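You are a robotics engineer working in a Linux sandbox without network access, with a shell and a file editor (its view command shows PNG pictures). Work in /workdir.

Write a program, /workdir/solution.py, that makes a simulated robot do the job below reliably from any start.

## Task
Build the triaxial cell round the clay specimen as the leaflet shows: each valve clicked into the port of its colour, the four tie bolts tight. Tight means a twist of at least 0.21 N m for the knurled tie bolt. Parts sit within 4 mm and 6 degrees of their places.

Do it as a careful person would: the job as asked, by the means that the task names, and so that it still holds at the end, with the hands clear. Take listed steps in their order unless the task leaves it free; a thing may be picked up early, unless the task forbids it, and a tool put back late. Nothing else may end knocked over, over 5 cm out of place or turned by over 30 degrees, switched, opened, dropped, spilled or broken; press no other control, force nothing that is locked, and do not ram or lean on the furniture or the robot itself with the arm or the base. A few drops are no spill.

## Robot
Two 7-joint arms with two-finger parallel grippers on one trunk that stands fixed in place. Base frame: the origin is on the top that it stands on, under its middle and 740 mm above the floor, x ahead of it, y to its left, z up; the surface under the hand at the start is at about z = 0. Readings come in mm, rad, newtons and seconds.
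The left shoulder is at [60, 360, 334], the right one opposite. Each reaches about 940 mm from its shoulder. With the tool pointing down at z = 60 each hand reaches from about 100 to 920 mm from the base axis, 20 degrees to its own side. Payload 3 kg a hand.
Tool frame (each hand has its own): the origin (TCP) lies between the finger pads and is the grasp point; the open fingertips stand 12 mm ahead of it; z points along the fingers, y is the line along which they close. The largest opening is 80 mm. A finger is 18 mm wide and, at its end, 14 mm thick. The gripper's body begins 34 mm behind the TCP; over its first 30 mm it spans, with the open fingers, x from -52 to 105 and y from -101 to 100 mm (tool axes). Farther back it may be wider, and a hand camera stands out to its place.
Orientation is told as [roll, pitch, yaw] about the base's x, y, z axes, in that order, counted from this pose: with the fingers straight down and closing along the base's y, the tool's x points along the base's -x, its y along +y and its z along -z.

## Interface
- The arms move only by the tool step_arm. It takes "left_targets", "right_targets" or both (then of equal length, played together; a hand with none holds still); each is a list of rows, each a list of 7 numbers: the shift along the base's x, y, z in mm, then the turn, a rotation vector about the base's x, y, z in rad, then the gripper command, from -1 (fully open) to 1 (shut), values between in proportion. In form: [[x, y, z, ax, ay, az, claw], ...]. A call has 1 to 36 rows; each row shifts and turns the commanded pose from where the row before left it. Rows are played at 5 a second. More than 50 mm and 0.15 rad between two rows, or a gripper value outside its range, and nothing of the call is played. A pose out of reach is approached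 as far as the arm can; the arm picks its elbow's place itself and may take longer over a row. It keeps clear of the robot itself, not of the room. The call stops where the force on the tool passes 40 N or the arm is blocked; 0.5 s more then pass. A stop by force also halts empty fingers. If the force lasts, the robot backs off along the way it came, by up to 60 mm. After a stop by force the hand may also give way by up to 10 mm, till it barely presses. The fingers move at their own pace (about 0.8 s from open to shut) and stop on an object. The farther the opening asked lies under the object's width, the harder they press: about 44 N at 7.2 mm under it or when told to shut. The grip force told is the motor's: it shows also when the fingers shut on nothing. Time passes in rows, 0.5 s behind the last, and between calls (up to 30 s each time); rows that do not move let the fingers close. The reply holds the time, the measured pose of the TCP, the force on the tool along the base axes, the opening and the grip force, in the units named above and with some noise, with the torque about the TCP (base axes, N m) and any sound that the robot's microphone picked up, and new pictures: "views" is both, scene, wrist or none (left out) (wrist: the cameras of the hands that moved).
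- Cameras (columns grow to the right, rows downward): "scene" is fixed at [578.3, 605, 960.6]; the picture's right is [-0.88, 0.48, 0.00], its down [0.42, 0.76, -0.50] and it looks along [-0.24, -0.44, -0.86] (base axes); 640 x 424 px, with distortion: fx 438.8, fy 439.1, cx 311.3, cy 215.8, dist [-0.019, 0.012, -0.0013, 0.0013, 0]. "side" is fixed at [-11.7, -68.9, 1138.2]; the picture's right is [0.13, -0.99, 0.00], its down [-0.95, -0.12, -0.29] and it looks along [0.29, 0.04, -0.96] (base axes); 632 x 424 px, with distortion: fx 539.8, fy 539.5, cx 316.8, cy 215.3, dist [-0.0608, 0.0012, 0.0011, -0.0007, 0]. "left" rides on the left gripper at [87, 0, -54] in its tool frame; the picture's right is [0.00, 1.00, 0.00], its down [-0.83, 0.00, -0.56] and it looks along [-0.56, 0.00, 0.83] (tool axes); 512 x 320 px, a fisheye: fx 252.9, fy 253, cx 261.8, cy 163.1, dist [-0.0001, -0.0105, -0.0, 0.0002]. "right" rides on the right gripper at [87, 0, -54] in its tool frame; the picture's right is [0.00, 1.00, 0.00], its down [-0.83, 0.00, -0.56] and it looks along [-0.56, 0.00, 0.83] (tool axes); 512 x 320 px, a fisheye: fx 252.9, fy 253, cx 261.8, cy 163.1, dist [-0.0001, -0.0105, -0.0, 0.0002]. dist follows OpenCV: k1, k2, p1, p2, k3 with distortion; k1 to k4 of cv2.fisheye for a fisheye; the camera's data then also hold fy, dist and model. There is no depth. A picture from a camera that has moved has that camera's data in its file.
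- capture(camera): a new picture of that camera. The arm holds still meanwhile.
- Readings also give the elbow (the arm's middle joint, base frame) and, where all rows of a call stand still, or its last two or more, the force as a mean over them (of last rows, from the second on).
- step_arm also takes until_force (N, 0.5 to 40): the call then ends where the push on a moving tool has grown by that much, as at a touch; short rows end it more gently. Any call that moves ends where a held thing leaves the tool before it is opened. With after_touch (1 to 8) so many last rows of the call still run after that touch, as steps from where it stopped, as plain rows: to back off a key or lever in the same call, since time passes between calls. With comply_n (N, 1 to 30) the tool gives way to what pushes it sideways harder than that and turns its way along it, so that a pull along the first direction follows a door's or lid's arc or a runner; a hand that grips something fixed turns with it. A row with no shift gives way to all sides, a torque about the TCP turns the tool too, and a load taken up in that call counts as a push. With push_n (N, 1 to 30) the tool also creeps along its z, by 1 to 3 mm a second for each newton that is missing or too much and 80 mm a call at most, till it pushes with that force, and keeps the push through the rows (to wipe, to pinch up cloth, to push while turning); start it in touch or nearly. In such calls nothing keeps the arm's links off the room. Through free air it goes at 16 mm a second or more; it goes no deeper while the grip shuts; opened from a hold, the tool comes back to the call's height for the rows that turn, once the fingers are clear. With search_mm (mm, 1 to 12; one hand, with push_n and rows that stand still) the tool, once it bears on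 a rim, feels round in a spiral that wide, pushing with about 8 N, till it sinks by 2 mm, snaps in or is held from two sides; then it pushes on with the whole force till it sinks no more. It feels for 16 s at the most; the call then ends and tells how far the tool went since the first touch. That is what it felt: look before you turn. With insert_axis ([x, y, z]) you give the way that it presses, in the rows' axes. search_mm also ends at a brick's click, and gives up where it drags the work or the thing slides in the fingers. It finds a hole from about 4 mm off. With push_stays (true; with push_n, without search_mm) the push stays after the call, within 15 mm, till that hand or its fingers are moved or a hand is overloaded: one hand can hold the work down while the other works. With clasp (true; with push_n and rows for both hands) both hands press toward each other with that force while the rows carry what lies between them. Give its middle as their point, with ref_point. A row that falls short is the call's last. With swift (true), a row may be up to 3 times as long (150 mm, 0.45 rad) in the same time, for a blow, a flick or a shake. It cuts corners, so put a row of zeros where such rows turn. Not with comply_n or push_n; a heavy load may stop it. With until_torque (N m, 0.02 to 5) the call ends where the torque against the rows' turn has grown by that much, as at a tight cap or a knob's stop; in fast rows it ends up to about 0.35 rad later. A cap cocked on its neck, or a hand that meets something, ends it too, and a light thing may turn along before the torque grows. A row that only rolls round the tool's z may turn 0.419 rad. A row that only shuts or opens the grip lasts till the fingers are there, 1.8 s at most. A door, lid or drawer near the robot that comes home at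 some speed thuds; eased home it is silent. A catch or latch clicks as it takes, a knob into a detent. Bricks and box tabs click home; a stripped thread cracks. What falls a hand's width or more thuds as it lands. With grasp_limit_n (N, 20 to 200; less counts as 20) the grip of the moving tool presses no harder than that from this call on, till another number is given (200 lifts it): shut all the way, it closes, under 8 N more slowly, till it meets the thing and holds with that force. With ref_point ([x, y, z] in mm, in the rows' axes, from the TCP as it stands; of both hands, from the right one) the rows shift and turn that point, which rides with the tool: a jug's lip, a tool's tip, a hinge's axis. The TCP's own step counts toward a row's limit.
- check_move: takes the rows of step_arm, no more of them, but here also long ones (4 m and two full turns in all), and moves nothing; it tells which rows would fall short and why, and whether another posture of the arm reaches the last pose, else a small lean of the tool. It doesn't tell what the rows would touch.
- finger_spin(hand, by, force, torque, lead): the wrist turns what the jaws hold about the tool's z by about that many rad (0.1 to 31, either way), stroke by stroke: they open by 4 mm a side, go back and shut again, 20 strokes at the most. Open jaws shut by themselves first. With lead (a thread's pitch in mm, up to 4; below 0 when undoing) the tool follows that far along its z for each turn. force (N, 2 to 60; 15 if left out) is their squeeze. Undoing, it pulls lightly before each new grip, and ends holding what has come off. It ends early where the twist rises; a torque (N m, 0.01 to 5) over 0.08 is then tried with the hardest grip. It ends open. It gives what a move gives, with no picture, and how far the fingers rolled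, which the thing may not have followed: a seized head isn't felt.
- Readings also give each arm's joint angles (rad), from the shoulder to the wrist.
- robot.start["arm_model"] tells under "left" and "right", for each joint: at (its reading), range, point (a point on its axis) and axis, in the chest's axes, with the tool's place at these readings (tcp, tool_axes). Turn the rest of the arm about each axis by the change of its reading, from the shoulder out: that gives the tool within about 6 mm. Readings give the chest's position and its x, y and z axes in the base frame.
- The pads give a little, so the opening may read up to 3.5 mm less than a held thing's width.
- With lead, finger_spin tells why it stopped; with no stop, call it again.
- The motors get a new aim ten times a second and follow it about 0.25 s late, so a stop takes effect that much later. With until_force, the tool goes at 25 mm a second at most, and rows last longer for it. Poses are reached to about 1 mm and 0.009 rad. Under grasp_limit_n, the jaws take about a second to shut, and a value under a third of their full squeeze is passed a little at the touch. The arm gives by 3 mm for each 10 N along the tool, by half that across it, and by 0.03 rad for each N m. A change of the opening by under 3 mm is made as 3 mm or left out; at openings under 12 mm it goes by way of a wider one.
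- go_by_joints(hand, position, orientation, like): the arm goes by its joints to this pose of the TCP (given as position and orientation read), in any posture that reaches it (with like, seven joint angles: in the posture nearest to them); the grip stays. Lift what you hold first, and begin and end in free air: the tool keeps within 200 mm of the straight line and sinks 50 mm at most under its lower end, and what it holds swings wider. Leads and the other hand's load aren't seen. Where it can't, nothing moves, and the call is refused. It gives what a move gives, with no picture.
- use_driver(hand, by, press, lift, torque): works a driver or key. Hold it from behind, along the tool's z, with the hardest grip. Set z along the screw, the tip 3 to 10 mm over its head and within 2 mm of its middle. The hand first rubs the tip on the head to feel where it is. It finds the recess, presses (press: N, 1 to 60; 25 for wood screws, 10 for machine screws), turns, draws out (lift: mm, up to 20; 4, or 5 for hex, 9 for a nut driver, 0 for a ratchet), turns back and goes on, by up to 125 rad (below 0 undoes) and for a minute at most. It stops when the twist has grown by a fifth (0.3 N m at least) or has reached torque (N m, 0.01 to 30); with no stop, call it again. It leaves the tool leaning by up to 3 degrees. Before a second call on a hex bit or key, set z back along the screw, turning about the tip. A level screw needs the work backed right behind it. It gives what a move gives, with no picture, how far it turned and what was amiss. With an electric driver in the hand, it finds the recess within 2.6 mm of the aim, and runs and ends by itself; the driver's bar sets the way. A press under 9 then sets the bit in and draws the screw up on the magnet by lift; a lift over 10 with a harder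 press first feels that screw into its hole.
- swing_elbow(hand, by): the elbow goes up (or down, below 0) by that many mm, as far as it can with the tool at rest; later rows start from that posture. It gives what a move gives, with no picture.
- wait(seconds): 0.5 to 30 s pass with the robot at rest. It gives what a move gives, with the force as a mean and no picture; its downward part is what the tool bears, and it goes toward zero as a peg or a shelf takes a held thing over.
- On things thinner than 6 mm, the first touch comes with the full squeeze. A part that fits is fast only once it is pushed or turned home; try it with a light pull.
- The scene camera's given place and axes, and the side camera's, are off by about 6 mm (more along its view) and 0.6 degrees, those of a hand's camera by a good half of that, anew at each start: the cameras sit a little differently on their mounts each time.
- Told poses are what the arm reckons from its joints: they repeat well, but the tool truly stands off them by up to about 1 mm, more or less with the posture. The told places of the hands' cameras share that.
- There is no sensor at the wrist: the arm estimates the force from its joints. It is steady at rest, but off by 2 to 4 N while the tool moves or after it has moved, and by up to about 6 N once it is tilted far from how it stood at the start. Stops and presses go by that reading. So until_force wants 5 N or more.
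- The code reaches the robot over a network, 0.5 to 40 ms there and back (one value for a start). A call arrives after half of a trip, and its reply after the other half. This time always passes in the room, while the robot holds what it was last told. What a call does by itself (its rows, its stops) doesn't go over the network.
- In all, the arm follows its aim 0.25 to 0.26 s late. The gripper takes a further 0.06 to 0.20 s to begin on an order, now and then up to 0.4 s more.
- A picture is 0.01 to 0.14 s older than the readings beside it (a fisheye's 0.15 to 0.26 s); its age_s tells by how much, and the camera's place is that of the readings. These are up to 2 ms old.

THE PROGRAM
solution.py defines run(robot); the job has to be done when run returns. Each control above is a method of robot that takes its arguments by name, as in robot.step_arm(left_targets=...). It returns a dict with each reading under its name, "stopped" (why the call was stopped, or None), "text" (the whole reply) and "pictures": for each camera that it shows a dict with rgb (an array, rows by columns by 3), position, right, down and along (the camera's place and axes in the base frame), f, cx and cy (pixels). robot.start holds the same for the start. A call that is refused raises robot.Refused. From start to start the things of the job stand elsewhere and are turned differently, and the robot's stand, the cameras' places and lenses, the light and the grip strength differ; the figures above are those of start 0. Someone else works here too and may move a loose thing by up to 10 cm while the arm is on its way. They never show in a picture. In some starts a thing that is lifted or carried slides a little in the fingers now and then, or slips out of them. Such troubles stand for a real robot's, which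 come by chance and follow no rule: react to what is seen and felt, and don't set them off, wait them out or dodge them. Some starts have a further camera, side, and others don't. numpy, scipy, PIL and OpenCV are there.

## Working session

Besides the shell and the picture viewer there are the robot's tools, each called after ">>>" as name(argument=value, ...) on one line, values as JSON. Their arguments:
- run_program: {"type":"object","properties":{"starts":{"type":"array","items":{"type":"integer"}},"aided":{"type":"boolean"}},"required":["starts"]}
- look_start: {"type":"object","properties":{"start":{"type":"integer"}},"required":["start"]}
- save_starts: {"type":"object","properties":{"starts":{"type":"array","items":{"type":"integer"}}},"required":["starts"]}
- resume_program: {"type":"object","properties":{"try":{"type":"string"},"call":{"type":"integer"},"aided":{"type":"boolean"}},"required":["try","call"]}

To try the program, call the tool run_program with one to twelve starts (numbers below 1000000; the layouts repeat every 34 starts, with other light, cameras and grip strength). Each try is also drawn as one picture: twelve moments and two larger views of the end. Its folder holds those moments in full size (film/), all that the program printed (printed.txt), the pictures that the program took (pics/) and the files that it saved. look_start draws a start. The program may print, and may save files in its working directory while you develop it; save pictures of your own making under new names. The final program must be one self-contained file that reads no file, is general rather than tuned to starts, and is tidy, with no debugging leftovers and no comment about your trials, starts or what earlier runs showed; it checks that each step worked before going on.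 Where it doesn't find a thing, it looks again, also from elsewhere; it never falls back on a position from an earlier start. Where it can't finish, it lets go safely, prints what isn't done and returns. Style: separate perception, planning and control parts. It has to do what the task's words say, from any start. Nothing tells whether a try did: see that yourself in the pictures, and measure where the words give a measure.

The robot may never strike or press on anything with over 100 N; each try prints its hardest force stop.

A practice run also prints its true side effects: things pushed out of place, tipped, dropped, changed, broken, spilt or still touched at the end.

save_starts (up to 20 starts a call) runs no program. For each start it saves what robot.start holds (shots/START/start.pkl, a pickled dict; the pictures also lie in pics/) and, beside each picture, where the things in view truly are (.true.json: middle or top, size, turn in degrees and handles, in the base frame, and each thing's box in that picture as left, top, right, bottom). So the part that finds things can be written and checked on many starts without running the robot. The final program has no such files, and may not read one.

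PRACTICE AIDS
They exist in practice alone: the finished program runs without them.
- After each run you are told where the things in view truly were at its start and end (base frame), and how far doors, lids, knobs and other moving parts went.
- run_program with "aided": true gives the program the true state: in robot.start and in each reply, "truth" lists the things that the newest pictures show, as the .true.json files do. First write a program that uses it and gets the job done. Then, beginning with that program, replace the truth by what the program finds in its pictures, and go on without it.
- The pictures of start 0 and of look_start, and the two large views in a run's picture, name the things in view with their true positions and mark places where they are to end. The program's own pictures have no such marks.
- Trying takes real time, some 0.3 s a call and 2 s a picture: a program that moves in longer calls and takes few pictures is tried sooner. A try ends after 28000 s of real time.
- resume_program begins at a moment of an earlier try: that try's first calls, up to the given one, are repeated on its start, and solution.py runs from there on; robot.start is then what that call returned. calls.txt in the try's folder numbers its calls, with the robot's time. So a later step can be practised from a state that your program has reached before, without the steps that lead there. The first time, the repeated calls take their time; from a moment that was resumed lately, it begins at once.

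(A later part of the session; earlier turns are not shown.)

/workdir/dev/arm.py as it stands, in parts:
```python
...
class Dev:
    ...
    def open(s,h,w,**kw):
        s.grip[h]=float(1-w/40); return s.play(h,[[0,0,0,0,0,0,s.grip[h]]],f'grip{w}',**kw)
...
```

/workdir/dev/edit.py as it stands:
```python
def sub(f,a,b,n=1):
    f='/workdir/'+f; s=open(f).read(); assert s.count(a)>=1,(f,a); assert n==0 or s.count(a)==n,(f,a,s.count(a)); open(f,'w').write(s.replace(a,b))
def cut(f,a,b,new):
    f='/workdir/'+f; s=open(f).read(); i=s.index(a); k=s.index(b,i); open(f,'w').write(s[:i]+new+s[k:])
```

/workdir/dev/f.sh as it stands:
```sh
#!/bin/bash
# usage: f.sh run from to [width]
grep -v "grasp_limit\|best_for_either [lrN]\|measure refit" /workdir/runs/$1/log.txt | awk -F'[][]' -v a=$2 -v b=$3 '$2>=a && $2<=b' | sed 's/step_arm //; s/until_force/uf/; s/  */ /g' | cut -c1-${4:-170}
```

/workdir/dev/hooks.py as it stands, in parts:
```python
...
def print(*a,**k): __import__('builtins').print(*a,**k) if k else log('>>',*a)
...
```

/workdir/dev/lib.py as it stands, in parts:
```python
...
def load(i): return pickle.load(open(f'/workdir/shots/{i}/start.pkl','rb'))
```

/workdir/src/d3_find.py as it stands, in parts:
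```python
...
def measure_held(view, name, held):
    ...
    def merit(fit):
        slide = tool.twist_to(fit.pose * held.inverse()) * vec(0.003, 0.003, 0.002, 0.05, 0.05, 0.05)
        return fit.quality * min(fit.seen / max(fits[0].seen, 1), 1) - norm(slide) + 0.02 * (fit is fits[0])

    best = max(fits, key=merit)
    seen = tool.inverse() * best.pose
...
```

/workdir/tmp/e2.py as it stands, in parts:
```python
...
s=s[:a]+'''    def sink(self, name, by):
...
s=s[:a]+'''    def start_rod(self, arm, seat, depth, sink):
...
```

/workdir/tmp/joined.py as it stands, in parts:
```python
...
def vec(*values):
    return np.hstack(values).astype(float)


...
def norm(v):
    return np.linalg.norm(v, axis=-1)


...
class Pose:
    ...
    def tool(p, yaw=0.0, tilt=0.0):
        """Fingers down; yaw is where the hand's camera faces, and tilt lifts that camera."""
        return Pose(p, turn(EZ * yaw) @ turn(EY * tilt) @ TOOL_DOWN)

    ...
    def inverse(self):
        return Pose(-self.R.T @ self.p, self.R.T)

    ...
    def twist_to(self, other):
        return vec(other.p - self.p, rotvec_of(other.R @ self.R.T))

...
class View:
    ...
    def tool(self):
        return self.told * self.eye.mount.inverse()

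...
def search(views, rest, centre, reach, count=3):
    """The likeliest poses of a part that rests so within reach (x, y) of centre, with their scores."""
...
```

```bash
cd /workdir && cat > tmp/e.py <<'EOF'
import sys; sys.path.insert(0,'/workdir/dev')
from edit import *
sub('src/d3_find.py','''        slide = tool.twist_to(fit.pose * held.inverse()) * vec(0.003, 0.003, 0.002, 0.05, 0.05, 0.05)
        return fit.quality * min(fit.seen / max(fits[0].seen, 1), 1) - norm(slide) + 0.02 * (fit is fits[0])
''','''        slide = tool.twist_to(fit.pose * held.inverse()) * vec(0.003, 0.003, 0.002, 0.05, 0.05, 0.05)
        benefit = 0.3 * max(fit.quality - 0.55, 0) if fit is fits[0] else 0.0
        return fit.quality * min(fit.seen / max(fits[0].seen, 1), 1) - norm(slide) + benefit
''')
EOF
python3 tmp/e.py; dev/f.sh 060_start73 1380 1700 170 | grep -v "measure confirmed" | awk 'NR<26 || />>|==|held|around|gauge|dab|stack/' | head -70
```

```text
[1380.0] {'uf': 10} L p=[297.6, 86.6, 213.6] F=[-0.9, -1.2, 0.6] Tz=-0.03 w=27.5 g=37.1 
[1380.0] lower short 0.4 end off [-0.1 0.7 0.4] end [298. 87.2 29.7]
[1384.5] {'uf': 6.0} L p=[298.5, 87.1, 204.5] F=[0.2, -0.7, -1.9] Tz=0.01 w=26.9 g=18.4 @ 7 (left hand): touch
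[1384.5] lower short 2.5 end off [-0.4 -0. 2.5] end [297.7 86.5 20.6]
[1388.2] starts_thread False L p=[299.0, 87.8, 207.7] F=[-1.0, 1.3, -3.1] Tz=-0.02 w=27.1 g=18.7
[1395.0] {'uf': 6.0} L p=[298.3, 87.6, 204.1] F=[-0.8, -0.9, 1.8] Tz=0.01 w=26.9 g=18.1 @ 4 (left hand): touch
[1395.0] lower short 2.1 end off [-0.3 0.2 2.1] end [298.8 87. 20.2]
[1398.7] starts_thread False L p=[298.3, 88.3, 206.8] F=[0.0, -1.0, -3.2] Tz=-0.05 w=27.1 g=18.6
[1407.3] {'uf': 6.0} L p=[298.0, 87.5, 204.0] F=[-0.8, -1.4, 3.0] Tz=-0.02 w=26.9 g=18.2 @ 4 (left hand): touch
[1407.3] lower short 2.0 end off [ 0.9 -0.3 2. ] end [300. 86.5 20.1]
[1411.1] starts_thread False L p=[298.5, 88.0, 207.1] F=[-0.7, -0.4, -4.3] Tz=-0.21 w=27.1 g=18.4
[1416.8] {'uf': 6.0} L p=[298.5, 87.4, 203.7] F=[0.5, -1.5, 1.6] Tz=0.01 w=26.9 g=18.7 @ 4 (left hand): touch
[1416.8] lower short 1.7 end off [-0.5 -0.5 1.7] end [298.6 86.3 19.8]
[1420.9] starts_thread False L p=[298.7, 88.2, 206.6] F=[-0.5, -2.6, -0.8] Tz=0.03 w=27.1 g=18.5
[1429.5] {'uf': 6.0} L p=[298.3, 86.7, 203.8] F=[-1.3, -0.5, 2.1] Tz=-0.01 w=26.9 g=18.4 @ 5 (left hand): touch
[1429.5] lower short 1.8 end off [-0.7 0.9 1.8] end [298.4 87.6 19.9]
[1433.2] starts_thread False L p=[298.9, 86.7, 206.4] F=[1.6, -0.9, -1.2] Tz=-0.06 w=26.9 g=18.4
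[1440.1] {'uf': 6.0} L p=[297.8, 87.1, 203.7] F=[0.2, -2.6, 1.4] Tz=0.02 w=26.9 g=18.3 @ 5 (left hand): touch
[1440.1] lower short 1.7 end off [ 0.4 -1.1 1.7] end [299.5 85.6 19.8]
[1443.8] starts_thread False L p=[298.2, 87.4, 206.4] F=[-0.4, -0.9, -3.1] Tz=-0.09 w=26.9 g=18.9
[1452.5] {'uf': 6.0} L p=[298.0, 87.4, 203.5] F=[-0.2, -0.9, 3.0] Tz=-0.01 w=26.9 g=18.9 @ 4 (left hand): touch
[1452.5] lower short 1.5 end off [0.7 0.3 1.5] end [299.8 87.1 19.6]
[1456.2] starts_thread False L p=[298.1, 87.4, 206.3] F=[0.2, -0.3, -2.9] Tz=0.0 w=27.1 g=18.6
[1463.1] {'uf': 6.0} L p=[298.3, 87.5, 203.4] F=[0.2, -0.6, 2.4] Tz=0.0 w=26.9 g=18.3 @ 4 (left hand): touch
[1463.1] lower short 1.4 end off [-0.1 -0.6 1.4] end [299. 86.2 19.5]
[1527.5] !! stack {'cap': [0.1, 2.1], 'yaw': 224.0, 'base': [337.9, 37.9], 'byaw': -95.0, 'tilt': [0, 0]} last seen 1526.0 [ 0. 0. 0. -0.17 -0.05 -1.19] by roll < starts_
[1638.7] >> Trouble: the bolt 1 does not find its way in.
[1638.7] == recover
[1644.2] == insert_bolt bolt 1
[1649.3] held bolt 1 #114 q0.32 n121 moved [ 0.02 -0.85 0.03 0.16 0. -0.02] err [ 7.5 -2.2 -1.7] tilt 0.2/6 before err [ 7.6 -2.8 -1.6] tilt 0.2/6
[1649.3] around plate #114 q0.47 n193 moved [-2.3 0.3 0. ] err [-0.1 0.3 0. ] tilt 0.0/0 yaw -11.4
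[1649.3] around plate #114 q0.90 n180 moved [-0. -0. 0.] err [ 0.2 0.7 -0. ] tilt 0.0/0 yaw 0.3
[1653.3] held bolt 1 #115 q0.33 n120 moved [ 0.01 -0.33 0.01 0.06 0. -0.01] err [ 7.9 -2.6 -1.3] tilt 0.3/6 before err [ 7.9 -2.8 -1.2] tilt 0.2/6
[1653.3] around plate #115 q0.92 n176 moved [-0.3 -0.2 0. ] err [-0.1 0.5 -0. ] tilt 0.0/0 yaw 0.3
[1655.9] held bolt 1 #116 q0.36 n121 moved [ 0.02 0.1 0.02 -0.01 -0. 0. ] err [ 7.5 -2.2 -1.6] tilt 0.3/6 before err [ 7.5 -2.1 -1.5] tilt 0.3/6
[1655.9] around plate #116 q0.89 n190 moved [0.4 0.1 0. ] err [ 0.3 0.6 -0. ] tilt 0.0/0 yaw 0.3
[1661.5] gauge -0.9 held [ 27.38 -1.24 181.04]
[1665.3] dab in at [ 0.17 0.15 -0. ]
[1672.9] >> Trouble: the bolt 1 sticks in the plate.
[1672.9] == recover
[1678.2] == insert_bolt bolt 1
[1682.3] held bolt 1 #117 q0.22 n120 moved [ 0. -0.37 -0. 0.07 0. -0.01] err [24.5 7.8 -4.1] tilt 0.2/17 before err [24.6 7.6 -4.2] tilt 0.1/17
[1682.3] around plate #117 q0.92 n177 moved [1.7 0.4 0. ] err [ 0. 1. -0.] tilt 0.0/0 yaw -0.1
[1686.8] held bolt 1 #118 q0.19 n120 moved [ 0. -0.17 -0. 0.04 0. -0.01] err [24.1 7. -4.3] tilt 0.3/17 before err [24.2 6.9 -4.3] tilt 0.4/17
[1686.8] around plate #118 q0.91 n197 moved [-0.3 -0.1 0. ] err [-0.2 0.9 -0. ] tilt 0.0/0 yaw -0.1
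[1692.5] >> Trouble: the bolt 1 meets nothing beside its hole.
[1692.5] == recover
[1696.4] == insert_bolt bolt 1
```

```bash
cd /workdir && python3 - <<'EOF'
import re,glob,numpy as np
Q={'bolt':[],'piston':[]}
for d in sorted(glob.glob('runs/05[5-8]*')+glob.glob('runs/060*')):
    try: L=open(d+'/log.txt').read().split('\n')
    except: continue
    for l in L:
        m=re.search(r'held (bolt|piston).*?#(\d+) q(\S+) n\d+ moved \[(.*?)\] err \[(.*?)\] tilt (\S+)/(\S+) before',l)
        if m and float(m[6])<20:
            e=np.array(m[5].split(),float); Q[m[1]].append(float(m[3]))
            if float(m[3])<(0.6 if m[1]=='bolt' else 0.35) or np.linalg.norm(e)>3: print(d[5:],m[1],m[2],m[3],e,m[6],m[7])
for k,q in Q.items(): print(k,len(q),np.percentile(q,[0,5,25,50,75,100]))
EOF
dev/f.sh 060_start62 1830 2100 170 | grep -v "measure confirmed" | awk 'NR<24 || />>|==|stack|gauge|dab|lower/' | head -50; grep "!! stack" runs/060_start62/log.txt | cut -c1-260
```

```text
057_start11 bolt 97 0.77 [ 20.3 337.1 213.3] 0.2 0
057_start11 bolt 98 0.77 [ 20.4 337.6 186.7] 0.3 0
057_start11 bolt 100 0.93 [130.2 397.  213.7] 0.1 0
057_start11 bolt 101 0.92 [133.2 392.3 186.3] 0.7 0
057_start13 bolt 84 0.83 [ -0.  421.1 213.7] 0.2 0
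057_start13 bolt 85 0.82 [ -2.  421.3 186.3] 0.4 0
057_start13 bolt 90 0.83 [-87.5   7.  201.7] 0.3 0
057_start13 bolt 91 0.80 [-85.8   7.6 174.9] 0.6 0
057_start3 bolt 87 0.88 [ 90.2 -86.4 202.1] 0.3 0
057_start3 bolt 88 0.89 [ 88.8 -85.5 174.8] 0.3 0
057_start3 bolt 97 0.83 [  1.8 -86.3 201.2] 0.2 0
057_start3 bolt 98 0.87 [  2.5 -89.  174.1] 0.5 0
057_start5 bolt 90 0.83 [-41.1 430.8 213.3] 0.3 0
057_start5 bolt 91 0.87 [-42.5 430.2 186.4] 0.3 0
057_start5 bolt 96 0.59 [-91.6   7.  201.4] 0.4 0
057_start5 bolt 97 0.58 [-88.3   4.5 174.8] 0.3 0
060_start35 bolt 91 0.79 [ -7.2 305.7 213.3] 0.2 0
060_start35 bolt 92 0.84 [ -7.2 306.2 186.3] 0.3 0
060_start41 bolt 101 0.69 [123.1 445.5 213.7] 0.3 0
060_start41 bolt 102 0.70 [122.4 445.4 186.8] 0.2 0
060_start41 bolt 104 0.89 [181.5 390.3 213.3] 0.3 0
060_start41 bolt 105 0.87 [179.1 390.  186.6] 0.2 0
060_start42 bolt 89 0.92 [ 13.6 -85.8 201.7] 0.2 0
060_start42 bolt 90 0.92 [ 14.5 -85.7 174.4] 0.1 0
060_start42 bolt 92 0.88 [-87.  -13.5 201.3] 0.1 0
060_start42 bolt 93 0.93 [-86.9 -13.7 174.8] 0.4 0
060_start48 bolt 94 0.81 [104.1 455.8 213.4] 0.2 0
060_start48 bolt 95 0.86 [103.2 456.  186. ] 0.3 0
060_start48 bolt 100 0.68 [-86.5  12.4 201.4] 0.2 0
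060_start48 bolt 101 0.79 [-87.9  12.1 174.6] 0.1 0
060_start62 bolt 85 0.72 [-200.   385.1  213.6] 0.2 0
060_start62 bolt 86 0.75 [-202.4  385.7  186.5] 0.8 0
060_start62 bolt 94 0.83 [-87.7  -3.4 201.4] 0.5 0
060_start62 bolt 95 0.80 [-88.4  -6.4 173.8] 0.5 0
060_start62 piston 111 0.81 [-2.7  1.4 -0.1] 0.1 2
060_start66 bolt 93 0.88 [-53.2 332.9 213.6] 0.2 0
060_start66 bolt 94 0.90 [-52.  332.1 186.3] 0.2 0
060_start66 bolt 106 0.79 [ 10.3 -87.  200.2] 0.3 0
060_start66 bolt 107 0.81 [ 11.5 -86.8 173.5] 0.1 0
060_start67 bolt 91 0.70 [-8.770e+01 -2.000e-01  2.012e+02] 0.1 0
060_start67 bolt 92 0.73 [-88.6  -0.8 174.4] 0.1 0
060_start67 bolt 94 0.90 [  1.9  86.8 201.8] 0.2 0
060_start67 bolt 95 0.91 [  2.2  86.1 174.4] 0.3 0
060_start73 bolt 114 0.32 [ 7.5 -2.2 -1.7] 0.2 6
060_start73 bolt 115 0.33 [ 7.9 -2.6 -1.3] 0.3 6
060_start73 bolt 116 0.36 [ 7.5 -2.2 -1.6] 0.3 6
060_start73 bolt 117 0.22 [24.5  7.8 -4.1] 0.2 17
060_start73 bolt 118 0.19 [24.1  7.  -4.3] 0.3 17
060_start73 bolt 119 0.23 [23.5  7.6 -4. ] 0.2 17
060_start73 bolt 120 0.17 [24.2  6.8 -3.7] 0.1 17
060_start73 bolt 121 0.16 [24.2  7.2 -4. ] 0.2 17
060_start73 bolt 122 0.26 [23.7  7.  -4.6] 0.3 17
060_start73 bolt 123 0.21 [23.6  7.  -3.7] 0.2 16
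060_start73 bolt 124 0.16 [23.4  7.6 -4.5] 0.3 17
060_start74 bolt 88 0.84 [-107.7  346.3  213.7] 0.3 0
060_start74 bolt 89 0.89 [-108.1  344.8  186.6] 0.3 0
060_start74 bolt 94 0.86 [ 86.8  -3.2 200.4] 0.3 0
060_start74 bolt 95 0.83 [ 87.2  -2.7 173.6] 0.2 0
060_start74 bolt 97 0.58 [-0.7 -1.  -0.2] 0.1 0
060_start74 bolt 98 0.57 [-0.8 -0.8 -0.2] 0.6 1
bolt 103 [0.16  0.221 0.745 0.83  0.87  0.93 ]
piston 30 [0.7    0.759  0.8125 0.85   0.89   0.94  ]
[1830.8] around plate #107 q0.82 n224 moved [0.8 0.5 0. ] err [-0.1 1.3 0. ] tilt 0.0/0 yaw -0.5
[1834.7] {'uf': 9} R p=[206.8, 135.5, 195.2] F=[-1.1, 0.1, 0.9] Tz=0.17 w=37.8 g=0.0 
[1836.8] {'until_torque': 0.3} R p=[207.2, 135.5, 195.5] F=[-1.9, 0.9, 0.7] Tz=-0.02 w=27.7 g=43.8 @ 2 (right hand): the torque grew by the amount asked; the commanded po
[1836.8] wind 0.02 True [(107.0, 56.0), (107.0, 54.0)]
[1844.0] {'until_torque': 0.3} R p=[206.8, 135.3, 195.8] F=[-1.8, -3.0, 2.7] Tz=-0.32 w=28.1 g=44.0 @ 2 (right hand): the torque grew by the amount asked; the commanded p
[1844.0] wind 0.01 True [(107.0, 56.0), (107.0, 54.0)]
[1848.4] draw_tight angle 0.03 z 11.7 [([294.0, 139.0, 107.0], 56.0), ([298.0, 51.0, 107.0], 54.0)]
[1848.4] == fit_piston piston
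[1865.5] around piston #108 q0.81 n66 moved [-1.3 -0.9 0. ] err [-0.4 1.1 -0.5] tilt 0.0/0
[1865.5] reach_for piston grasps left cost 0.7 own 0.0 park -0.5 able ['left', 'right']
[1870.8] {'uf': 9} L p=[361.6, -324.4, 112.3] F=[-0.3, -1.1, 0.0] Tz=0.18 w=28.1 g=0.1 
[1885.2] held piston #109 q0.80 n83 moved [-0.02 -0.28 0.01 0. 0. -0. ] err [-0.8 0.7 -1.2] tilt 0.1/0 before err [-0.6 1. -1.2] tilt 0.1/0
[1885.2] around plate #109 q0.89 n162 moved [-1.5 0.1 0. ] err [-0.6 0.4 0. ] tilt 0.0/0 yaw -0.6
[1887.9] held piston #110 q0.78 n83 moved [-0.02 -0.13 -0. 0.03 0. -0. ] err [-0.9 0.6 -0.7] tilt 0.1/0 before err [-0.9 0.7 -0.7] tilt 0.1/0
[1887.9] around plate #110 q0.87 n166 moved [ 0.2 -0.3 0. ] err [-0.4 0.1 0. ] tilt 0.0/0 yaw -0.5
[1892.8] {'uf': 7} L p=[263.0, 93.0, 312.4] F=[0.4, -0.8, 0.0] Tz=0.16 w=11.9 g=43.8 @ 14 (left hand): touch
[1892.8] lower short -1.2 end off [ 0.4 -0.4 -1.2] end [263. 92.8 205.8]
[1893.7] gauge -0.7 held [ 0.29 -0.42 105.9 ]
[1897.1] {'uf': 6.0} L p=[251.3, 93.1, 307.0] F=[-1.0, -1.7, 3.6] Tz=0.15 w=11.9 g=44.2 
[1897.1] lower short 0.6 end off [-0.4 -0.2 0.6] end [251.1 93. 201.1]
[1897.1] dab in at [-0.44 -0.19 -0. ]
[1904.6] {'uf': 6} L p=[251.2, 94.0, 258.9] F=[1.0, -3.1, 0.8] Tz=0.06 w=11.9 g=44.7 @ 7 (left hand): touch
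[1904.6] lower short 4.5 end off [0.5 0.2 4.5] end [252. 93.1 153. ]
[1904.6] >> Trouble: the piston does not reach the cap's recess.
[1904.6] == recover
[1908.8] == fit_piston piston
[1921.7] lower short -0.1 end off [-0.3 -0.2 -0.1] end [262.2 93.1 206.9]
[1922.5] gauge 0.4 held [ -0.04 -0.76 106.2 ]
[1927.8] lower short 3.4 end off [-1.8 0.1 3.4] end [249.7 93.4 203.9]
[1927.8] dab in at [-1.78 0.05 -0. ]
[1936.2] !! stack {'cap': [-4.7, 2.0], 'yaw': -123.0, 'base': [251.7, 93.0], 'byaw': 3.0, 'tilt': [0, 1]} last seen 1933.6 [ -1.67 1.42 -16.16 0. 0. 0. ] by feel < lower 
[1936.2] lower short 4.2 end off [ 1.4 -1.3 4.3] end [252.6 91.4 152.8]
[1936.2] >> Trouble: the piston does not reach the cap's recess.
[1936.2] == recover
[1939.3] !! stack {'cap': [-4.7, 2.0], 'yaw': -123.0, 'base': [251.7, 93.0], 'byaw': 3.0, 'tilt': [0, 0]} last seen 1937.4 [ 0. 0. 95.5 0. 0. 0. ] by glide < leave < reco
[1940.4] == fit_piston piston
[1950.3] lower short -0.6 end off [-0.1 -0.3 -0.6] end [262.3 93. 206.4]
[1951.2] gauge -0.1 held [ -1.38 -0.59 105.99]
[1955.7] lower short 0.7 end off [-1.2 0.4 0.7] end [250.2 93.7 201.2]
[1955.7] dab in at [-1.22 0.37 -0. ]
[1963.8] lower short 4.3 end off [ 1. -0.6 4.3] end [252.4 92.5 152.8]
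[1963.8] >> Trouble: the piston does not reach the cap's recess.
[1963.8] == recover
[1967.9] == fit_piston piston
[1978.2] lower short -0.4 end off [ 0.4 -0.8 -0.4] end [262.7 92.7 206.6]
[1979.1] gauge 0.1 held [ -2.48 -0.69 105.97]
[1984.3] lower short 0.9 end off [-0.9 0.3 0.9] end [250.4 93.8 201.4]
[1984.3] dab in at [-0.9 0.31 -0. ]
[1992.6] lower short 4.4 end off [ 1.1 -1.2 4.4] end [252.3 92.2 152.9]
[1992.6] >> Trouble: the piston does not reach the cap's recess.
[ 759.6] !! stack {'cap': [0.7, 0.1], 'yaw': -120.0, 'base': [251.3, 92.9], 'byaw': 4.0, 'tilt': [0, 1]} last seen None step_arm [ 0.46 -0.37 -4.59  0.    0.    0.  ] by feel < lower < stack < persist R p=[252.6, 93.8, 151.2] F=[-0.7, -1.3, -0.9] Tz=0.13 w=37.
[ 765.2] !! stack {'cap': [-0.3, 0.1], 'yaw': -120.0, 'base': [251.3, 92.9], 'byaw': 4.0, 'tilt': [0, 0]} last seen 764.1 step_arm [0. 0. 0. 0. 0. 0.] by set_opening < let_go < release < stack < persist < _persist2 R p=[252.0, 94.1, 148.3] F=[-0.7, -0.3, -0.8]
[ 987.8] !! stack {'cap': [-4.3, 2.1], 'yaw': -122.0, 'base': [251.3, 92.9], 'byaw': 4.0, 'tilt': [0, 0]} last seen 985.5 step_arm [ -0.18   0.41 -10.     0.     0.     0.  ] by feel < lower < dab < catch_thread R p=[291.5, 140.9, 203.8] F=[-0.4, -3.2, -1.2] T
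[1651.7] !! stack {'cap': [-4.7, 2.0], 'yaw': -122.0, 'base': [252.7, 92.0], 'byaw': 3.0, 'tilt': [0, 0]} last seen 1650.7 step_arm [ 0.   0.   0.   0.   0.  -0.5] by roll < wind < draw_tight < persist R p=[299.1, 51.5, 196.2] F=[-2.0, -2.8, 5.2] Tz=-0.37 w=28
[1936.2] !! stack {'cap': [-4.7, 2.0], 'yaw': -123.0, 'base': [251.7, 93.0], 'byaw': 3.0, 'tilt': [0, 1]} last seen 1933.6 step_arm [ -1.67   1.42 -16.16   0.     0.     0.  ] by feel < lower < fit_piston < persist L p=[250.2, 94.3, 258.9] F=[3.3, -3.3, -2.6] 
[1939.3] !! stack {'cap': [-4.7, 2.0], 'yaw': -123.0, 'base': [251.7, 93.0], 'byaw': 3.0, 'tilt': [0, 0]} last seen 1937.4 step_arm [ 0.   0.  95.5  0.   0.   0. ] by glide < leave < recover < persist < _persist2 L p=[248.6, 95.8, 354.4] F=[1.1, -1.9, -0.1] Tz
[2078.7] !! stack {'cap': [-5.7, 2.0], 'yaw': -123.0, 'base': [251.7, 94.0], 'byaw': 3.0, 'tilt': [0, 1]} last seen 2076.3 step_arm [ -0.56   0.69 -15.12   0.     0.     0.  ] by feel < lower < fit_piston < persist L p=[250.4, 94.7, 258.7] F=[2.2, -2.8, 1.6] T
[2082.0] !! stack {'cap': [-5.7, 2.0], 'yaw': -123.0, 'base': [251.7, 94.0], 'byaw': 3.0, 'tilt': [0, 0]} last seen 2080.0 step_arm [ 0.   0.  95.7  0.   0.   0. ] by glide < leave < recover < empty_hands < stand_back L p=[249.4, 96.4, 354.8] F=[1.0, -1.1, 0.6
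```

```bash
cd /workdir && dev/f.sh 060_start62 960 1000 220; for d in runs/05[4-8]* runs/060*; do python3 - $d <<'EOF'
import re,sys,numpy as np
try: L=open(sys.argv[1]+'/log.txt').read().split('\n')
except: sys.exit()
p=None
for l in L:
    m=re.search(r"\[ *([\d.]+)\] !! stack \{'cap': \[(.*?)\].*'base': \[(.*?)\].*last seen (\S+) (.*?) by (.*?) [LR] p=(.*)",l)
    if m:
        c=np.array(eval(m[2]))
        if p is not None and np.linalg.norm(c-p)>1.6 and 'stack' not in m[6]: print(sys.argv[1][5:],m[1],'seen',m[4],(c-p).round(1),'->',c,m[5][9:],m[6][:60],m[7][:50])
        p=c
EOF
done
```

```text
[ 960.5] held bolt 2 #88 q0.89 n118 moved [-0.01 -0.81 -0.01 0.23 0. -0. ] err [-0.4 1.1 0.1] tilt 0.3/0 before err [-0.4 0.6 0.1] tilt 0.0/0
[ 960.5] around plate #88 q0.71 n166 moved [ 0.8 -0.7 0. ] err [-0.2 1.2 0. ] tilt 0.0/0 yaw -0.5
[ 964.9] held bolt 2 #89 q0.87 n118 moved [ 0.01 -0.26 0. 0.11 0. -0. ] err [-0.3 0.6 -0.5] tilt 0.5/0 before err [-0.3 0.5 -0.5] tilt 0.4/0
[ 964.9] around plate #89 q0.76 n174 moved [-0.3 0.1 0. ] err [-0.4 1.4 0. ] tilt 0.0/0 yaw -0.4
[ 969.6] {'uf': 7} R p=[283.9, 133.1, 362.9] F=[0.0, -0.9, 1.1] Tz=-0.01 w=28.1 g=43.5 @ 12 (right hand): touch
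[ 969.6] lower short 0.1 end off [1. 0.2 0.1] end [284.7 133.6 179.1]
[ 970.4] gauge 0.6 held [ -0.12 -1.07 184.4 ]
[ 975.1] {'uf': 6.0} R p=[290.4, 141.8, 354.0] F=[-1.0, -0.7, -0.7] Tz=0.03 w=28.1 g=44.3 
[ 975.1] lower short 0.1 end off [0.3 0.5 0.1] end [291.2 142.3 169.6]
[ 975.1] dab in at [ 0.27 0.59 -0. ]
[ 977.8] {'uf': 10} R p=[290.2, 141.7, 306.6] F=[0.3, -0.7, -1.3] Tz=0.09 w=28.1 g=43.5 
[ 977.8] lower short -0.2 end off [-0.3 -0.1 -0.2] end [290.8 142.2 122.2]
[ 980.5] {'uf': 10} R p=[290.8, 142.0, 261.2] F=[0.4, 0.0, -0.5] Tz=0.15 w=28.1 g=44.2 
[ 980.5] lower short 0.9 end off [ 0.1 -0.1 0.9] end [291.4 142.3 76.8]
[ 983.2] {'uf': 10} R p=[291.3, 142.1, 213.1] F=[-0.2, -0.7, -2.3] Tz=0.03 w=28.1 g=43.9 
[ 983.2] lower short -0.6 end off [ 0.5 0.1 -0.6] end [291.9 142.6 28.7]
[ 987.8] {'uf': 6.0} R p=[291.5, 140.9, 203.8] F=[-0.4, -3.2, -1.2] Tz=0.12 w=28.1 g=21.8 @ 7 (right hand): touch
[ 987.8] !! stack {'cap': [-4.3, 2.1], 'yaw': -122.0, 'base': [251.3, 92.9], 'byaw': 4.0, 'tilt': [0, 0]} last seen 985.5 [ -0.18 0.41 -10. 0. 0. 0. ] by feel < lower < dab < catch_thread R p=[291.5, 140.9, 203.8] F=[-0.
[ 987.8] lower short 1.3 end off [ 0.7 -0.9 1.3] end [292.1 141.6 19.4]
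[ 991.6] starts_thread True R p=[291.6, 141.2, 203.6] F=[2.3, -0.4, -9.8] Tz=0.11 w=28.1 g=22.0
[ 991.6] dab in at [ 0.65 -0.89 0.01]
[ 994.6] == insert_bolt bolt 3
057_start11 1713.7 seen 1712.0 [-1.4 -0.9] -> [-0.8 -1.7] [ 0.   0.   0.   0.  -0.  -0.7] roll < draw_tight < persist < _persist2 < tighten [377.5, 208.3, 195.8] F=[-3.0, 1.2, 1.7] Tz=0.79 w
058_start24 1923.7 seen 1922.1 [ 0. -2.] -> [ 0.8 -2.1] [-0.53  1.1  -9.1   0.    0.    0.  ] _go < go < run < <module> < _run_code < _run_module_as_main [285.2, 176.9, 203.3] F=[-0.1, 1.0, -1.4] Tz=-0.1 
060_start41 1918.8 seen 1917.0 [-1.1  1.4] -> [-0.5  1. ] [ 0.   0.   0.   0.  -0.  -0.7] roll < draw_tight < persist < _persist2 < tighten [482.8, 130.7, 195.7] F=[-1.5, -0.8, -0.9] Tz=0.2 
060_start41 1970.5 seen 1968.6 [ 0. -2.] -> [-0.5 -1. ] [ 0.   0.   0.   0.  -0.  -0.7] roll < draw_tight < persist < _persist2 < tighten [396.9, 112.7, 195.5] F=[0.4, 2.7, -0.2] Tz=0.34 w
060_start41 2114.3 seen 2112.4 [-1.   1.4] -> [-0.6  0.8] [ 0.   0.   0.  -0.   0.  -0.7] roll < draw_tight < persist < _persist2 < tighten [394.5, 111.6, 195.8] F=[-1.5, -3.6, -1.0] Tz=0.44
060_start62 987.8 seen 985.5 [-4.  2.] -> [-4.3  2.1] [ -0.18   0.41 -10.     0.     0.     0.  ] feel < lower < dab < catch_thread [291.5, 140.9, 203.8] F=[-0.4, -3.2, -1.2] Tz=0.12
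060_start66 1974.0 seen 1972.7 [2. 0.] -> [0.9 0.2] [0. 0. 0. 0. 0. 0.] set_opening < grasp < strokes < draw_tight < persist [434.7, 231.6, 196.0] F=[4.1, 4.7, -1.3] Tz=0.22 w
060_start66 2188.8 seen 2186.9 [-1.4 -1.1] -> [-0.5 -0.9] [ 0.   0.   0.   0.  -0.  -0.7] roll < draw_tight < persist < _persist2 < tighten [436.1, 232.0, 195.8] F=[-0.4, -1.9, 0.3] Tz=0.62 
060_start73 1527.5 seen 1526.0 [0. 2.] -> [0.1 2.1] [ 0.    0.    0.   -0.17 -0.05 -1.19] roll < starts_thread < is_fast < dab < catch_thread [298.8, 87.9, 201.6] F=[2.9, -2.6, 3.8] Tz=0.0 w=2
```

```bash
cd /workdir && dev/f.sh 060_start65 760 880 230 | head -50; cd dev; python3 - <<'EOF'
import pickle
S=pickle.load(open('/workdir/runs/060_start65/shots.pkl','rb')); print([(i,s['tag']) for i,s in enumerate(S)][-8:])
EOF
python3 sheet.py 060_start65 "range(len(S)-4,len(S))" 2 1
```

```text
[ 760.9] {} L p=[272.3, 66.7, 57.0] F=[-1.7, 0.2, 13.9] Tz=-0.04 w=18.4 g=36.1 heard: snap
[ 760.9] press True L p=[272.3, 66.7, 57.0] F=[-1.7, 0.2, 13.9] Tz=-0.04 w=18.4 g=36.1 short -0.4
[ 763.7] == stack ring
[ 774.2] around ring #61 q0.92 n240 moved [-0.4 -0.5 0. ] err [-0.6 0.1 -0.5] tilt 0.0/0
[ 774.2] reach_for ring grasps left cost 4.0 own 1.2 park -0.5 able ['left', 'right']
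[ 779.9] {'uf': 9} L p=[184.5, 467.8, 30.3] F=[-1.2, -2.2, 8.2] Tz=-0.33 w=22.3 g=0.3 @ 6 (left hand): touch
[ 779.9] >> Trouble: the left hand was stopped: stopped in row 6 (left hand): the force on the tool changed by as much as was asked; the commanded pose now lies on the row's line, as far along as the tool got.
[ 779.9] == recover
[ 784.2] == stack ring
[ 789.8] refused go_by_joints was refused: it found no way there; nothing moved
[ 791.1] refused go_by_joints was refused: it found no way there; nothing moved
[ 792.3] refused go_by_joints was refused: it found no way there; nothing moved
[ 795.0] around ring #62 q0.90 n240 moved [0. 0.1 0. ] err [-0.5 0.2 -0.5] tilt 0.0/0
[ 795.0] reach_for ring grasps left cost 4.3 own 1.2 park -0.5 able ['left', 'right']
[ 800.8] {'uf': 9} L p=[222.4, 403.6, 30.2] F=[0.1, 0.5, 3.4] Tz=-0.04 w=22.3 g=0.0 @ 6 (left hand): touch
[ 800.8] >> Trouble: the left hand was stopped: stopped in row 6 (left hand): the force on the tool changed by as much as was asked; the commanded pose now lies on the row's line, as far along as the tool got.
[ 800.8] == recover
[ 804.9] == stack ring
[ 825.7] around ring #63 q0.90 n240 moved [-0.2 0.1 0. ] err [-0.8 0.3 -0.5] tilt 0.0/0
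[ 825.7] reach_for ring grasps left cost 5.9 own 1.2 park -0.5 able ['left', 'right']
[ 831.8] {'uf': 9} L p=[216.1, 395.2, 30.3] F=[1.3, -1.7, 5.6] Tz=-0.19 w=22.3 g=0.0 @ 6 (left hand): touch
[ 831.8] >> Trouble: the left hand was stopped: stopped in row 6 (left hand): the force on the tool changed by as much as was asked; the commanded pose now lies on the row's line, as far along as the tool got.
[ 831.8] == recover
[ 836.1] == stack ring
[ 841.4] refused go_by_joints was refused: it found no way there; nothing moved
[ 842.9] refused go_by_joints was refused: it found no way there; nothing moved
[ 844.2] refused go_by_joints was refused: it found no way there; nothing moved
[ 845.8] {} L p=[192.8, 470.6, 109.1] F=[2.8, 0.5, 2.2] Tz=-0.11 w=22.3 g=0.1 left hand out of reach, approached as far as the arm can: row 4 (row 4: the arm would meet the robot's body; short by 17.0 mm and 0.035 rad)
[ 846.7] {} L p=[192.8, 470.7, 109.1] F=[2.8, 0.5, 2.3] Tz=-0.1 w=22.3 g=0.2 left hand out of reach, approached as far as the arm can: row 1 (row 1: the arm would meet the robot's body; short by 20.0 mm and 0.052 rad)
[ 846.7] >> Trouble: the left hand does not get there.
[ 846.7] == recover
[ 849.0] == stack ring
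[ 865.2] refused go_by_joints was refused: it found no way there; nothing moved
[ 866.9] refused go_by_joints was refused: it found no way there; nothing moved
[ 868.2] refused go_by_joints was refused: it found no way there; nothing moved
[ 869.7] refused go_by_joints was refused: it found no way there; nothing moved
[ 871.0] {} L p=[231.5, 408.4, 107.6] F=[-0.3, 0.0, 1.9] Tz=-0.11 w=22.3 g=0.0 left hand out of reach, approached as far as the arm can: row 2 (row 2: the arm would meet the robot's body; short by 10.0 mm and 0.052 rad)
[ 871.9] {} L p=[231.4, 408.3, 107.7] F=[-0.5, 0.1, 1.9] Tz=-0.11 w=22.3 g=0.1 left hand out of reach, approached as far as the arm can: row 1 (row 1: the arm would meet the robot's body; short by 10.0 mm and 0.052 rad)
[ 871.9] >> Trouble: the left hand does not get there.
[ 871.9] == recover
[ 874.2] == stack ring
[ 879.9] refused go_by_joints was refused: it found no way there; nothing moved
[(57, 'hand_over'), (58, 'hand_over'), (59, 'aim'), (60, 'aim'), (61, 'reach_for'), (62, 'reach_for'), (63, 'reach_for'), (64, 'reach_for')]
```

View /workdir/tmp/sheet.jpg

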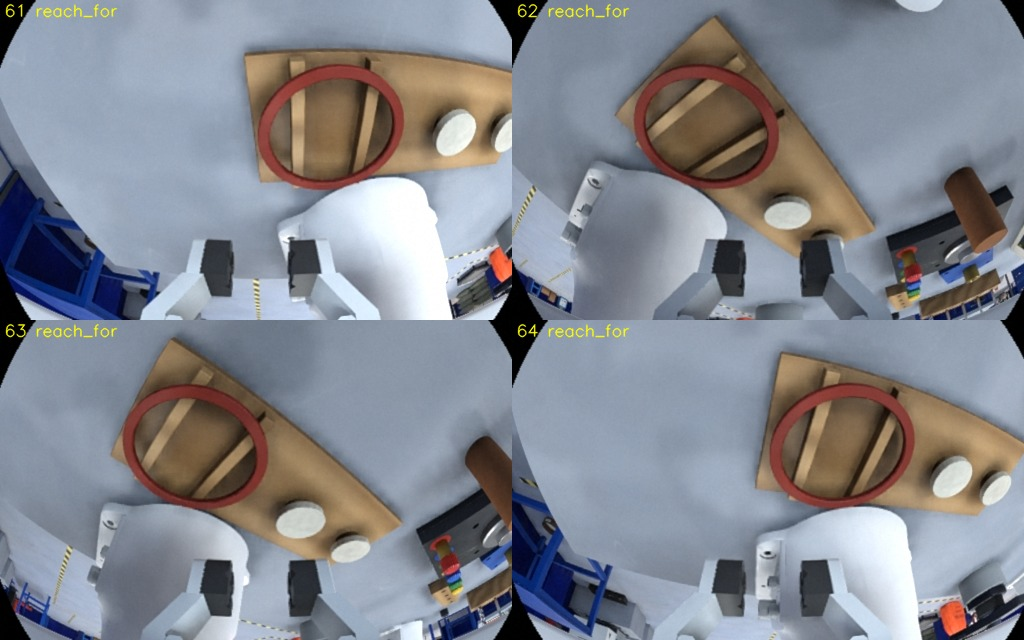

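```bash
cd /workdir && dev/f.sh 060_start65 879 910 260 | head -24; sed -n 60,169p src/e_kin.py; sed -n 196,283p src/f_plan.py
```

```text
[ 879.9] refused go_by_joints was refused: it found no way there; nothing moved
[ 881.5] refused go_by_joints was refused: it found no way there; nothing moved
[ 883.0] refused go_by_joints was refused: it found no way there; nothing moved
[ 884.2] refused go_by_joints was refused: it found no way there; nothing moved
[ 887.5] around ring #64 q0.92 n240 moved [ 0.3 -0.3 0. ] err [-0.4 -0. -0.5] tilt 0.0/0
[ 887.5] reach_for ring grasps left cost 11.3 own 1.2 park -0.5 able ['left', 'right']
[ 892.4] {'uf': 9} L p=[174.5, 466.6, 30.2] F=[0.7, 0.5, 6.6] Tz=-0.02 w=22.3 g=0.1 
[ 895.6] {} L p=[174.0, 466.8, 98.7] F=[0.7, 0.0, 0.2] Tz=-0.14 w=6.6 g=28.0 left hand out of reach, approached as far as the arm can: row 5 (row 5: the arm would meet the robot's body; short by 7.0 mm and 0.0 rad)
[ 896.5] {} L p=[174.3, 466.4, 99.9] F=[-0.6, -0.8, 0.8] Tz=-0.12 w=6.6 g=28.7 left hand out of reach, approached as far as the arm can: row 1 (row 1: the arm would meet the robot's body; short by 6.0 mm and 0.0 rad)
[ 896.5] >> Trouble: the left hand does not get there.
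[ 896.5] >> Stopped: the left hand does not get there. Not done: ring, stone 1, specimen, stone 2, cap, chamber, plate, bolt 1, bolt 2, bolt 3, bolt 4, tightening, piston, anvil
[ 896.5] == recover
[ 898.6] {} L p=[174.4, 466.3, 99.5] F=[0.1, -1.1, 0.6] Tz=-0.1 w=6.6 g=28.3 left hand out of reach, approached as far as the arm can: row 1 (row 1: the arm would meet the robot's body; short by 6.0 mm and 0.0 rad)
[ 899.5] {} L p=[174.4, 466.3, 99.5] F=[0.2, -1.1, 0.7] Tz=-0.09 w=6.6 g=28.7 left hand out of reach, approached as far as the arm can: row 1 (row 1: the arm would meet the robot's body; short by 6.0 mm and 0.0 rad)
[ 899.5] >> Trouble: the left hand does not get there.
[ 899.5] == recover
[ 901.6] {} L p=[174.4, 466.3, 99.5] F=[0.0, -1.2, 0.6] Tz=-0.1 w=6.6 g=28.2 left hand out of reach, approached as far as the arm can: row 1 (row 1: the arm would meet the robot's body; short by 6.0 mm and 0.0 rad)
[ 902.5] {} L p=[174.4, 466.3, 99.5] F=[0.1, -1.0, 0.6] Tz=-0.08 w=6.6 g=28.5 left hand out of reach, approached as far as the arm can: row 1 (row 1: the arm would meet the robot's body; short by 6.0 mm and 0.0 rad)
[ 902.5] >> Trouble: the left hand does not get there.
[ 902.5] == recover
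[ 904.6] {} L p=[174.4, 466.3, 99.5] F=[0.0, -1.1, 0.6] Tz=-0.08 w=6.5 g=28.8 left hand out of reach, approached as far as the arm can: row 1 (row 1: the arm would meet the robot's body; short by 6.0 mm and 0.0 rad)
[ 905.6] {} L p=[174.4, 466.3, 99.5] F=[0.2, -1.0, 0.5] Tz=-0.09 w=6.5 g=29.3 left hand out of reach, approached as far as the arm can: row 1 (row 1: the arm would meet the robot's body; short by 6.0 mm and 0.0 rad)
[ 905.6] >> Trouble: the left hand does not get there.
[ 905.6] >> The arms could not be taken back to their places of rest.
                  (3, beads(elbow - 58 * axes[3], elbow + 58 * axes[3], 58, 1.0)),
                  (3, beads(root + 60 * fore, root + 170 * fore, 61)),
                  (4, beads(wrist - 175 * fore + 50 * inward, wrist - 50 * fore + 85 * inward, 44)),
                  (4, beads(wrist, wrist + 76 * inward, 56)),
                  (5, beads(hub - 45 * self.tool.axis, hub + 20 * self.tool.axis, 52)),
                  (5, beads(wrist, hub, 50)[1:-1])]
        return np.concatenate([[k] * len(g) for k, g in groups]), np.vstack([g for _, g in groups])

    def motions(self, q):
        """How each link has turned and shifted from the model's posture."""
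        delta = np.asarray(q, float) - self.zero
        R, t = np.eye(3), np.zeros(3)
        Rs, ts = [], []
        for k in range(7):
            angle = delta[..., k, None, None]
            own = np.eye(3) + np.sin(angle) * self.skew[k] + (1 - np.cos(angle)) * (self.skew[k] @ self.skew[k])
            after = R @ own
            t = t + (R - after) @ self.points[k]
            R = after
            Rs.append(R)
            ts.append(t)
        return np.stack(Rs, -3), np.stack(ts, -2)

    def forward(self, q):
        R, t = self.motions(q)
        return R[..., 6, :, :] @ self.tool.p + t[..., 6, :], R[..., 6, :, :] @ self.tool.R

    def pose(self, q):
        return Pose(*self.forward(q))

    def spheres(self, q, carried):
        """Centres (..., n, 3) of the links' spheres, then of those carried in the tool frame."""
        R, t = self.motions(q)
        links = np.einsum("...kij,kj->...ki", R[..., self.link_of, :, :], self.links[:, :3]) + t[..., self.link_of, :]
        held = self.tool(carried[:, :3]) @ np.swapaxes(R[..., 6, :, :], -1, -2) + t[..., 6, None, :]
        return np.concatenate([links, held], -2)

    def slack(self, q):
        """How far the joint that is nearest to its end is from it."""
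        return np.minimum(q - self.low, self.high - q).min(-1)

    def jacobian(self, q):
        """The tool's position and rotation, and (..., 7, 6) how each joint moves them."""
        Rs, ts = self.motions(q)
        p = Rs[..., 6, :, :] @ self.tool.p + ts[..., 6, :]
        axes = np.einsum("...kij,kj->...ki", Rs, self.axes)
        pivots = np.einsum("...kij,kj->...ki", Rs, self.points) + ts
        J = np.concatenate([np.cross(axes, p[..., None, :] - pivots) / self.LEVER, axes], -1)
        return p, Rs[..., 6, :, :] @ self.tool.R, J

    def track(self, q, p, R, rounds=3):
        """The posture that the arm comes to when its tool makes a short move to (p, R)."""
        for _ in range(rounds):
            here, axes, J = self.jacobian(q)
            error = np.concatenate([(p - here) / self.LEVER, np.cross(axes, R, axis=-2).sum(-1) / 2], -1)
            normal = np.swapaxes(J, -1, -2) @ J + 1e-4 * np.eye(6)
            q = q + (J @ np.linalg.solve(normal, error[..., None]))[..., 0]
        return q

    def to_ask_for(self, q):
        """go_by_joints lets the elbow drift towards the joints' middles: ask for a little less."""
        swing = np.linalg.svd(self.jacobian(q)[2])[0][:, 6]
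        asked = q - 0.06 * swing * (swing @ ((self.low + self.high) / 2 - q))
        return np.clip(asked, self.low + 0.01, self.high - 0.01)

    def postures(self, p, R, count=72):
        """All postures, sampled by the last joint, for tool poses (n, 3), (n, 3, 3).

        Returns the index of the pose that each belongs to, and the joint angles.
        """
        shoulder, _, upper, elbow, wrist, _, last = self.points
        axes = self.axes
        upper_len, fore_len = norm(elbow - shoulder), norm(wrist - elbow)
        roll = np.linspace(self.low[6], self.high[6], count + 2)[1:-1]
        back = turn(np.outer(self.zero[6] - roll, axes[6]))
        whole = (R @ self.tool.R.T)[:, None]
        link6 = whole @ back
        w = (p + whole[:, 0] @ (last - self.tool.p))[:, None] + link6 @ (wrist - last)
        a6, a7 = link6 @ axes[5], link6 @ axes[6]
        reach = norm(w - shoulder)
        line = unit(w - shoulder)
        at_wrist = (reach ** 2 + fore_len ** 2 - upper_len ** 2) / (2 * reach * fore_len)
        at_shoulder = (reach ** 2 + upper_len ** 2 - fore_len ** 2) / (2 * reach * upper_len)
        fore_sign, upper_sign = np.sign(dot(axes[4], wrist - elbow)), np.sign(dot(axes[2], elbow - shoulder))
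        with np.errstate(invalid="ignore", divide="ignore"):
            cone5 = np.arccos(at_wrist) + angle_between(axes[4] * fore_sign, wrist - elbow)
            cone3 = np.arccos(at_shoulder) + angle_between(axes[2] * upper_sign, elbow - shoulder)
            e1 = unit(a6 - line * dot(a6, line)[..., None])
            swing = np.arccos(dot(a6, line) / (np.tan(cone5) * dot(a6, e1)))
        bend = np.sign(dot(axes[3], np.cross(elbow - shoulder, wrist - shoulder)))

        def twist(before, about, after):
            return np.arctan2(dot(np.cross(before, after), about), dot(before, after) - dot(before, about) * dot(after, about))

        found = []
        for way, flip in itertools.product((1, -1), (1, -1)):
            out = e1 * np.cos(swing)[..., None] + way * np.cross(line, e1) * np.sin(swing)[..., None]
            a5 = fore_sign * (line * np.cos(cone5)[..., None] - out * np.sin(cone5)[..., None])
            a3 = upper_sign * (line * np.cos(cone3)[..., None] + out * np.sin(cone3)[..., None])
            a2 = flip * unit(np.cross(axes[0], a3))
            now = [EX, axes[0], a2, a3, bend * np.cross(out, line), a5, a6, a7]
            then = [EX, *axes]
            q = [self.zero[k] + twist(*now[k:k + 3]) - twist(*then[k:k + 3]) for k in range(6)]
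            found.append(np.stack([*q, np.broadcast_to(roll, reach.shape)], -1))
        middle = (self.low + self.high) / 2
        q = middle + wrap(np.concatenate(found, 1) - middle)
        valid = np.nan_to_num(self.slack(q), nan=-1) > 0
        return np.nonzero(valid)[0], q[valid]


    STAGES = ((40, 35, 160, 0.35), (80, 25, 120, 0.7), (500, 15, 60, 1.5))

    def __init__(self, room, start, goal, carried, upright, rng):
        self.room, self.chain, self.carried, self.upright, self.rng = room, room.chain, carried, upright, rng
        self.ends = np.array([start, goal])
        self.end_gaps, self.end_heights = (np.min(v, -1) for v in room.arm_gaps(self.ends, carried))
        self.end_lean = self.lean(self.ends).max()

    def lean(self, q):
        return angle_between(self.chain.forward(q)[1][..., 2], -EZ)

    def advance(self, a, b, stage):
        """The farthest posture that is come to on the way from a to b."""
        _, margin, floor, lean = stage
        q = np.linspace(a, b, int(np.abs(b - a).max() / 0.04) + 3)
        gaps, heights = self.room.arm_gaps(q, self.carried)
        away = np.abs(q[:, None] - self.ends).max(-1)
        fits = gaps.min(-1) >= np.minimum(margin, (self.end_gaps - 2 + 50 * away).min(-1))
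        fits &= heights.min(-1) >= np.minimum(floor, (self.end_heights - 8 + 120 * away).min(-1))
        fits &= self.lean(q) < self.end_lean + lean + (0 if self.upright else 0.6)
        return b if fits.all() else q[max(fits.argmin() - 3, 0)]

    def sample(self, near):
        """A random posture, mostly with the tool higher and more upright than in posture near."""
        rng, chain = self.rng, self.chain
        q = near + rng.normal(0, rng.uniform(0.1, 0.7), 7)
        if rng.uniform() < 0.7:
            raised = chain.forward(near)[0] + vec(rng.normal(0, 70, 2), rng.uniform(0, 250))
            for share in (0.25, 0.5, 1.0):
                p, R = chain.forward(q)
                q = chain.track(q, p + share * (raised - p), turn(share * np.cross(R[:, 2], -EZ)) @ R, 1)
        return np.clip(q, chain.low + 0.08, chain.high - 0.08)

    def connect(self, stage):
        """Grows a tree of paths from either end until the two meet."""
        trees = [[[end]] for end in self.ends]

        def nearest(tree, q):
            return min(tree, key=lambda path: norm(path[-1] - q))

        grown = trees[0][0]
        for k in range(stage[0]):
            met = nearest(trees[1 - k % 2], grown[-1])
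            if self.advance(grown[-1], met[-1], stage) is met[-1]:
                return grown + met[::-1] if k % 2 == 0 else met + grown[::-1]
            tree = trees[1 - k % 2]
            pool = tree if self.rng.uniform() < 0.7 else trees[k % 2]
            target = self.sample(pool[self.rng.integers(len(pool))][-1])
            grown = nearest(tree, target)
            step = self.advance(grown[-1], target, stage)
            if norm(step - grown[-1]) > 0.1:
                grown = grown + [step]
                tree.append(grown)
        return None

    def shortened(self, path, stage):
        """The path without needless corners, and with the others cut as far as they can be."""
        k = 1
        while k < len(path) - 1:
            before, corner, after = path[k - 1:k + 2]
            middle = (before + after) / 2
            for share in (1.0, 0.7, 0.4, 0.0):
                cut = corner + share * (middle - corner)
                if self.advance(before, cut, stage) is cut and self.advance(cut, after, stage) is after:
                    break
            path[k:k + 1] = [] if share == 1.0 else [cut]
            k += share != 1.0
        return path

    def route(self):
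        """The postures after the start, or None."""
        for stage in self.STAGES:
            path = self.connect(stage)
            if path:
                return self.shortened(self.shortened(path, stage), stage)[1:]
        return None


def legs(chain, start, goal):
    """A straight joint move, cut into pieces in which the tool goes nearly straight."""
    p = chain.forward(np.linspace(start, goal, 9))[0]
    bulge = norm(p - np.linspace(p[0], p[-1], 9)).max()
    if bulge < 90 and p[:, 2].min() > min(p[0, 2], p[-1, 2]) - 25 and np.abs(goal - start)[:6].max() < 1.6:
        return [goal]
    middle = (start + goal) / 2
    return legs(chain, start, middle) + legs(chain, middle, goal)
```

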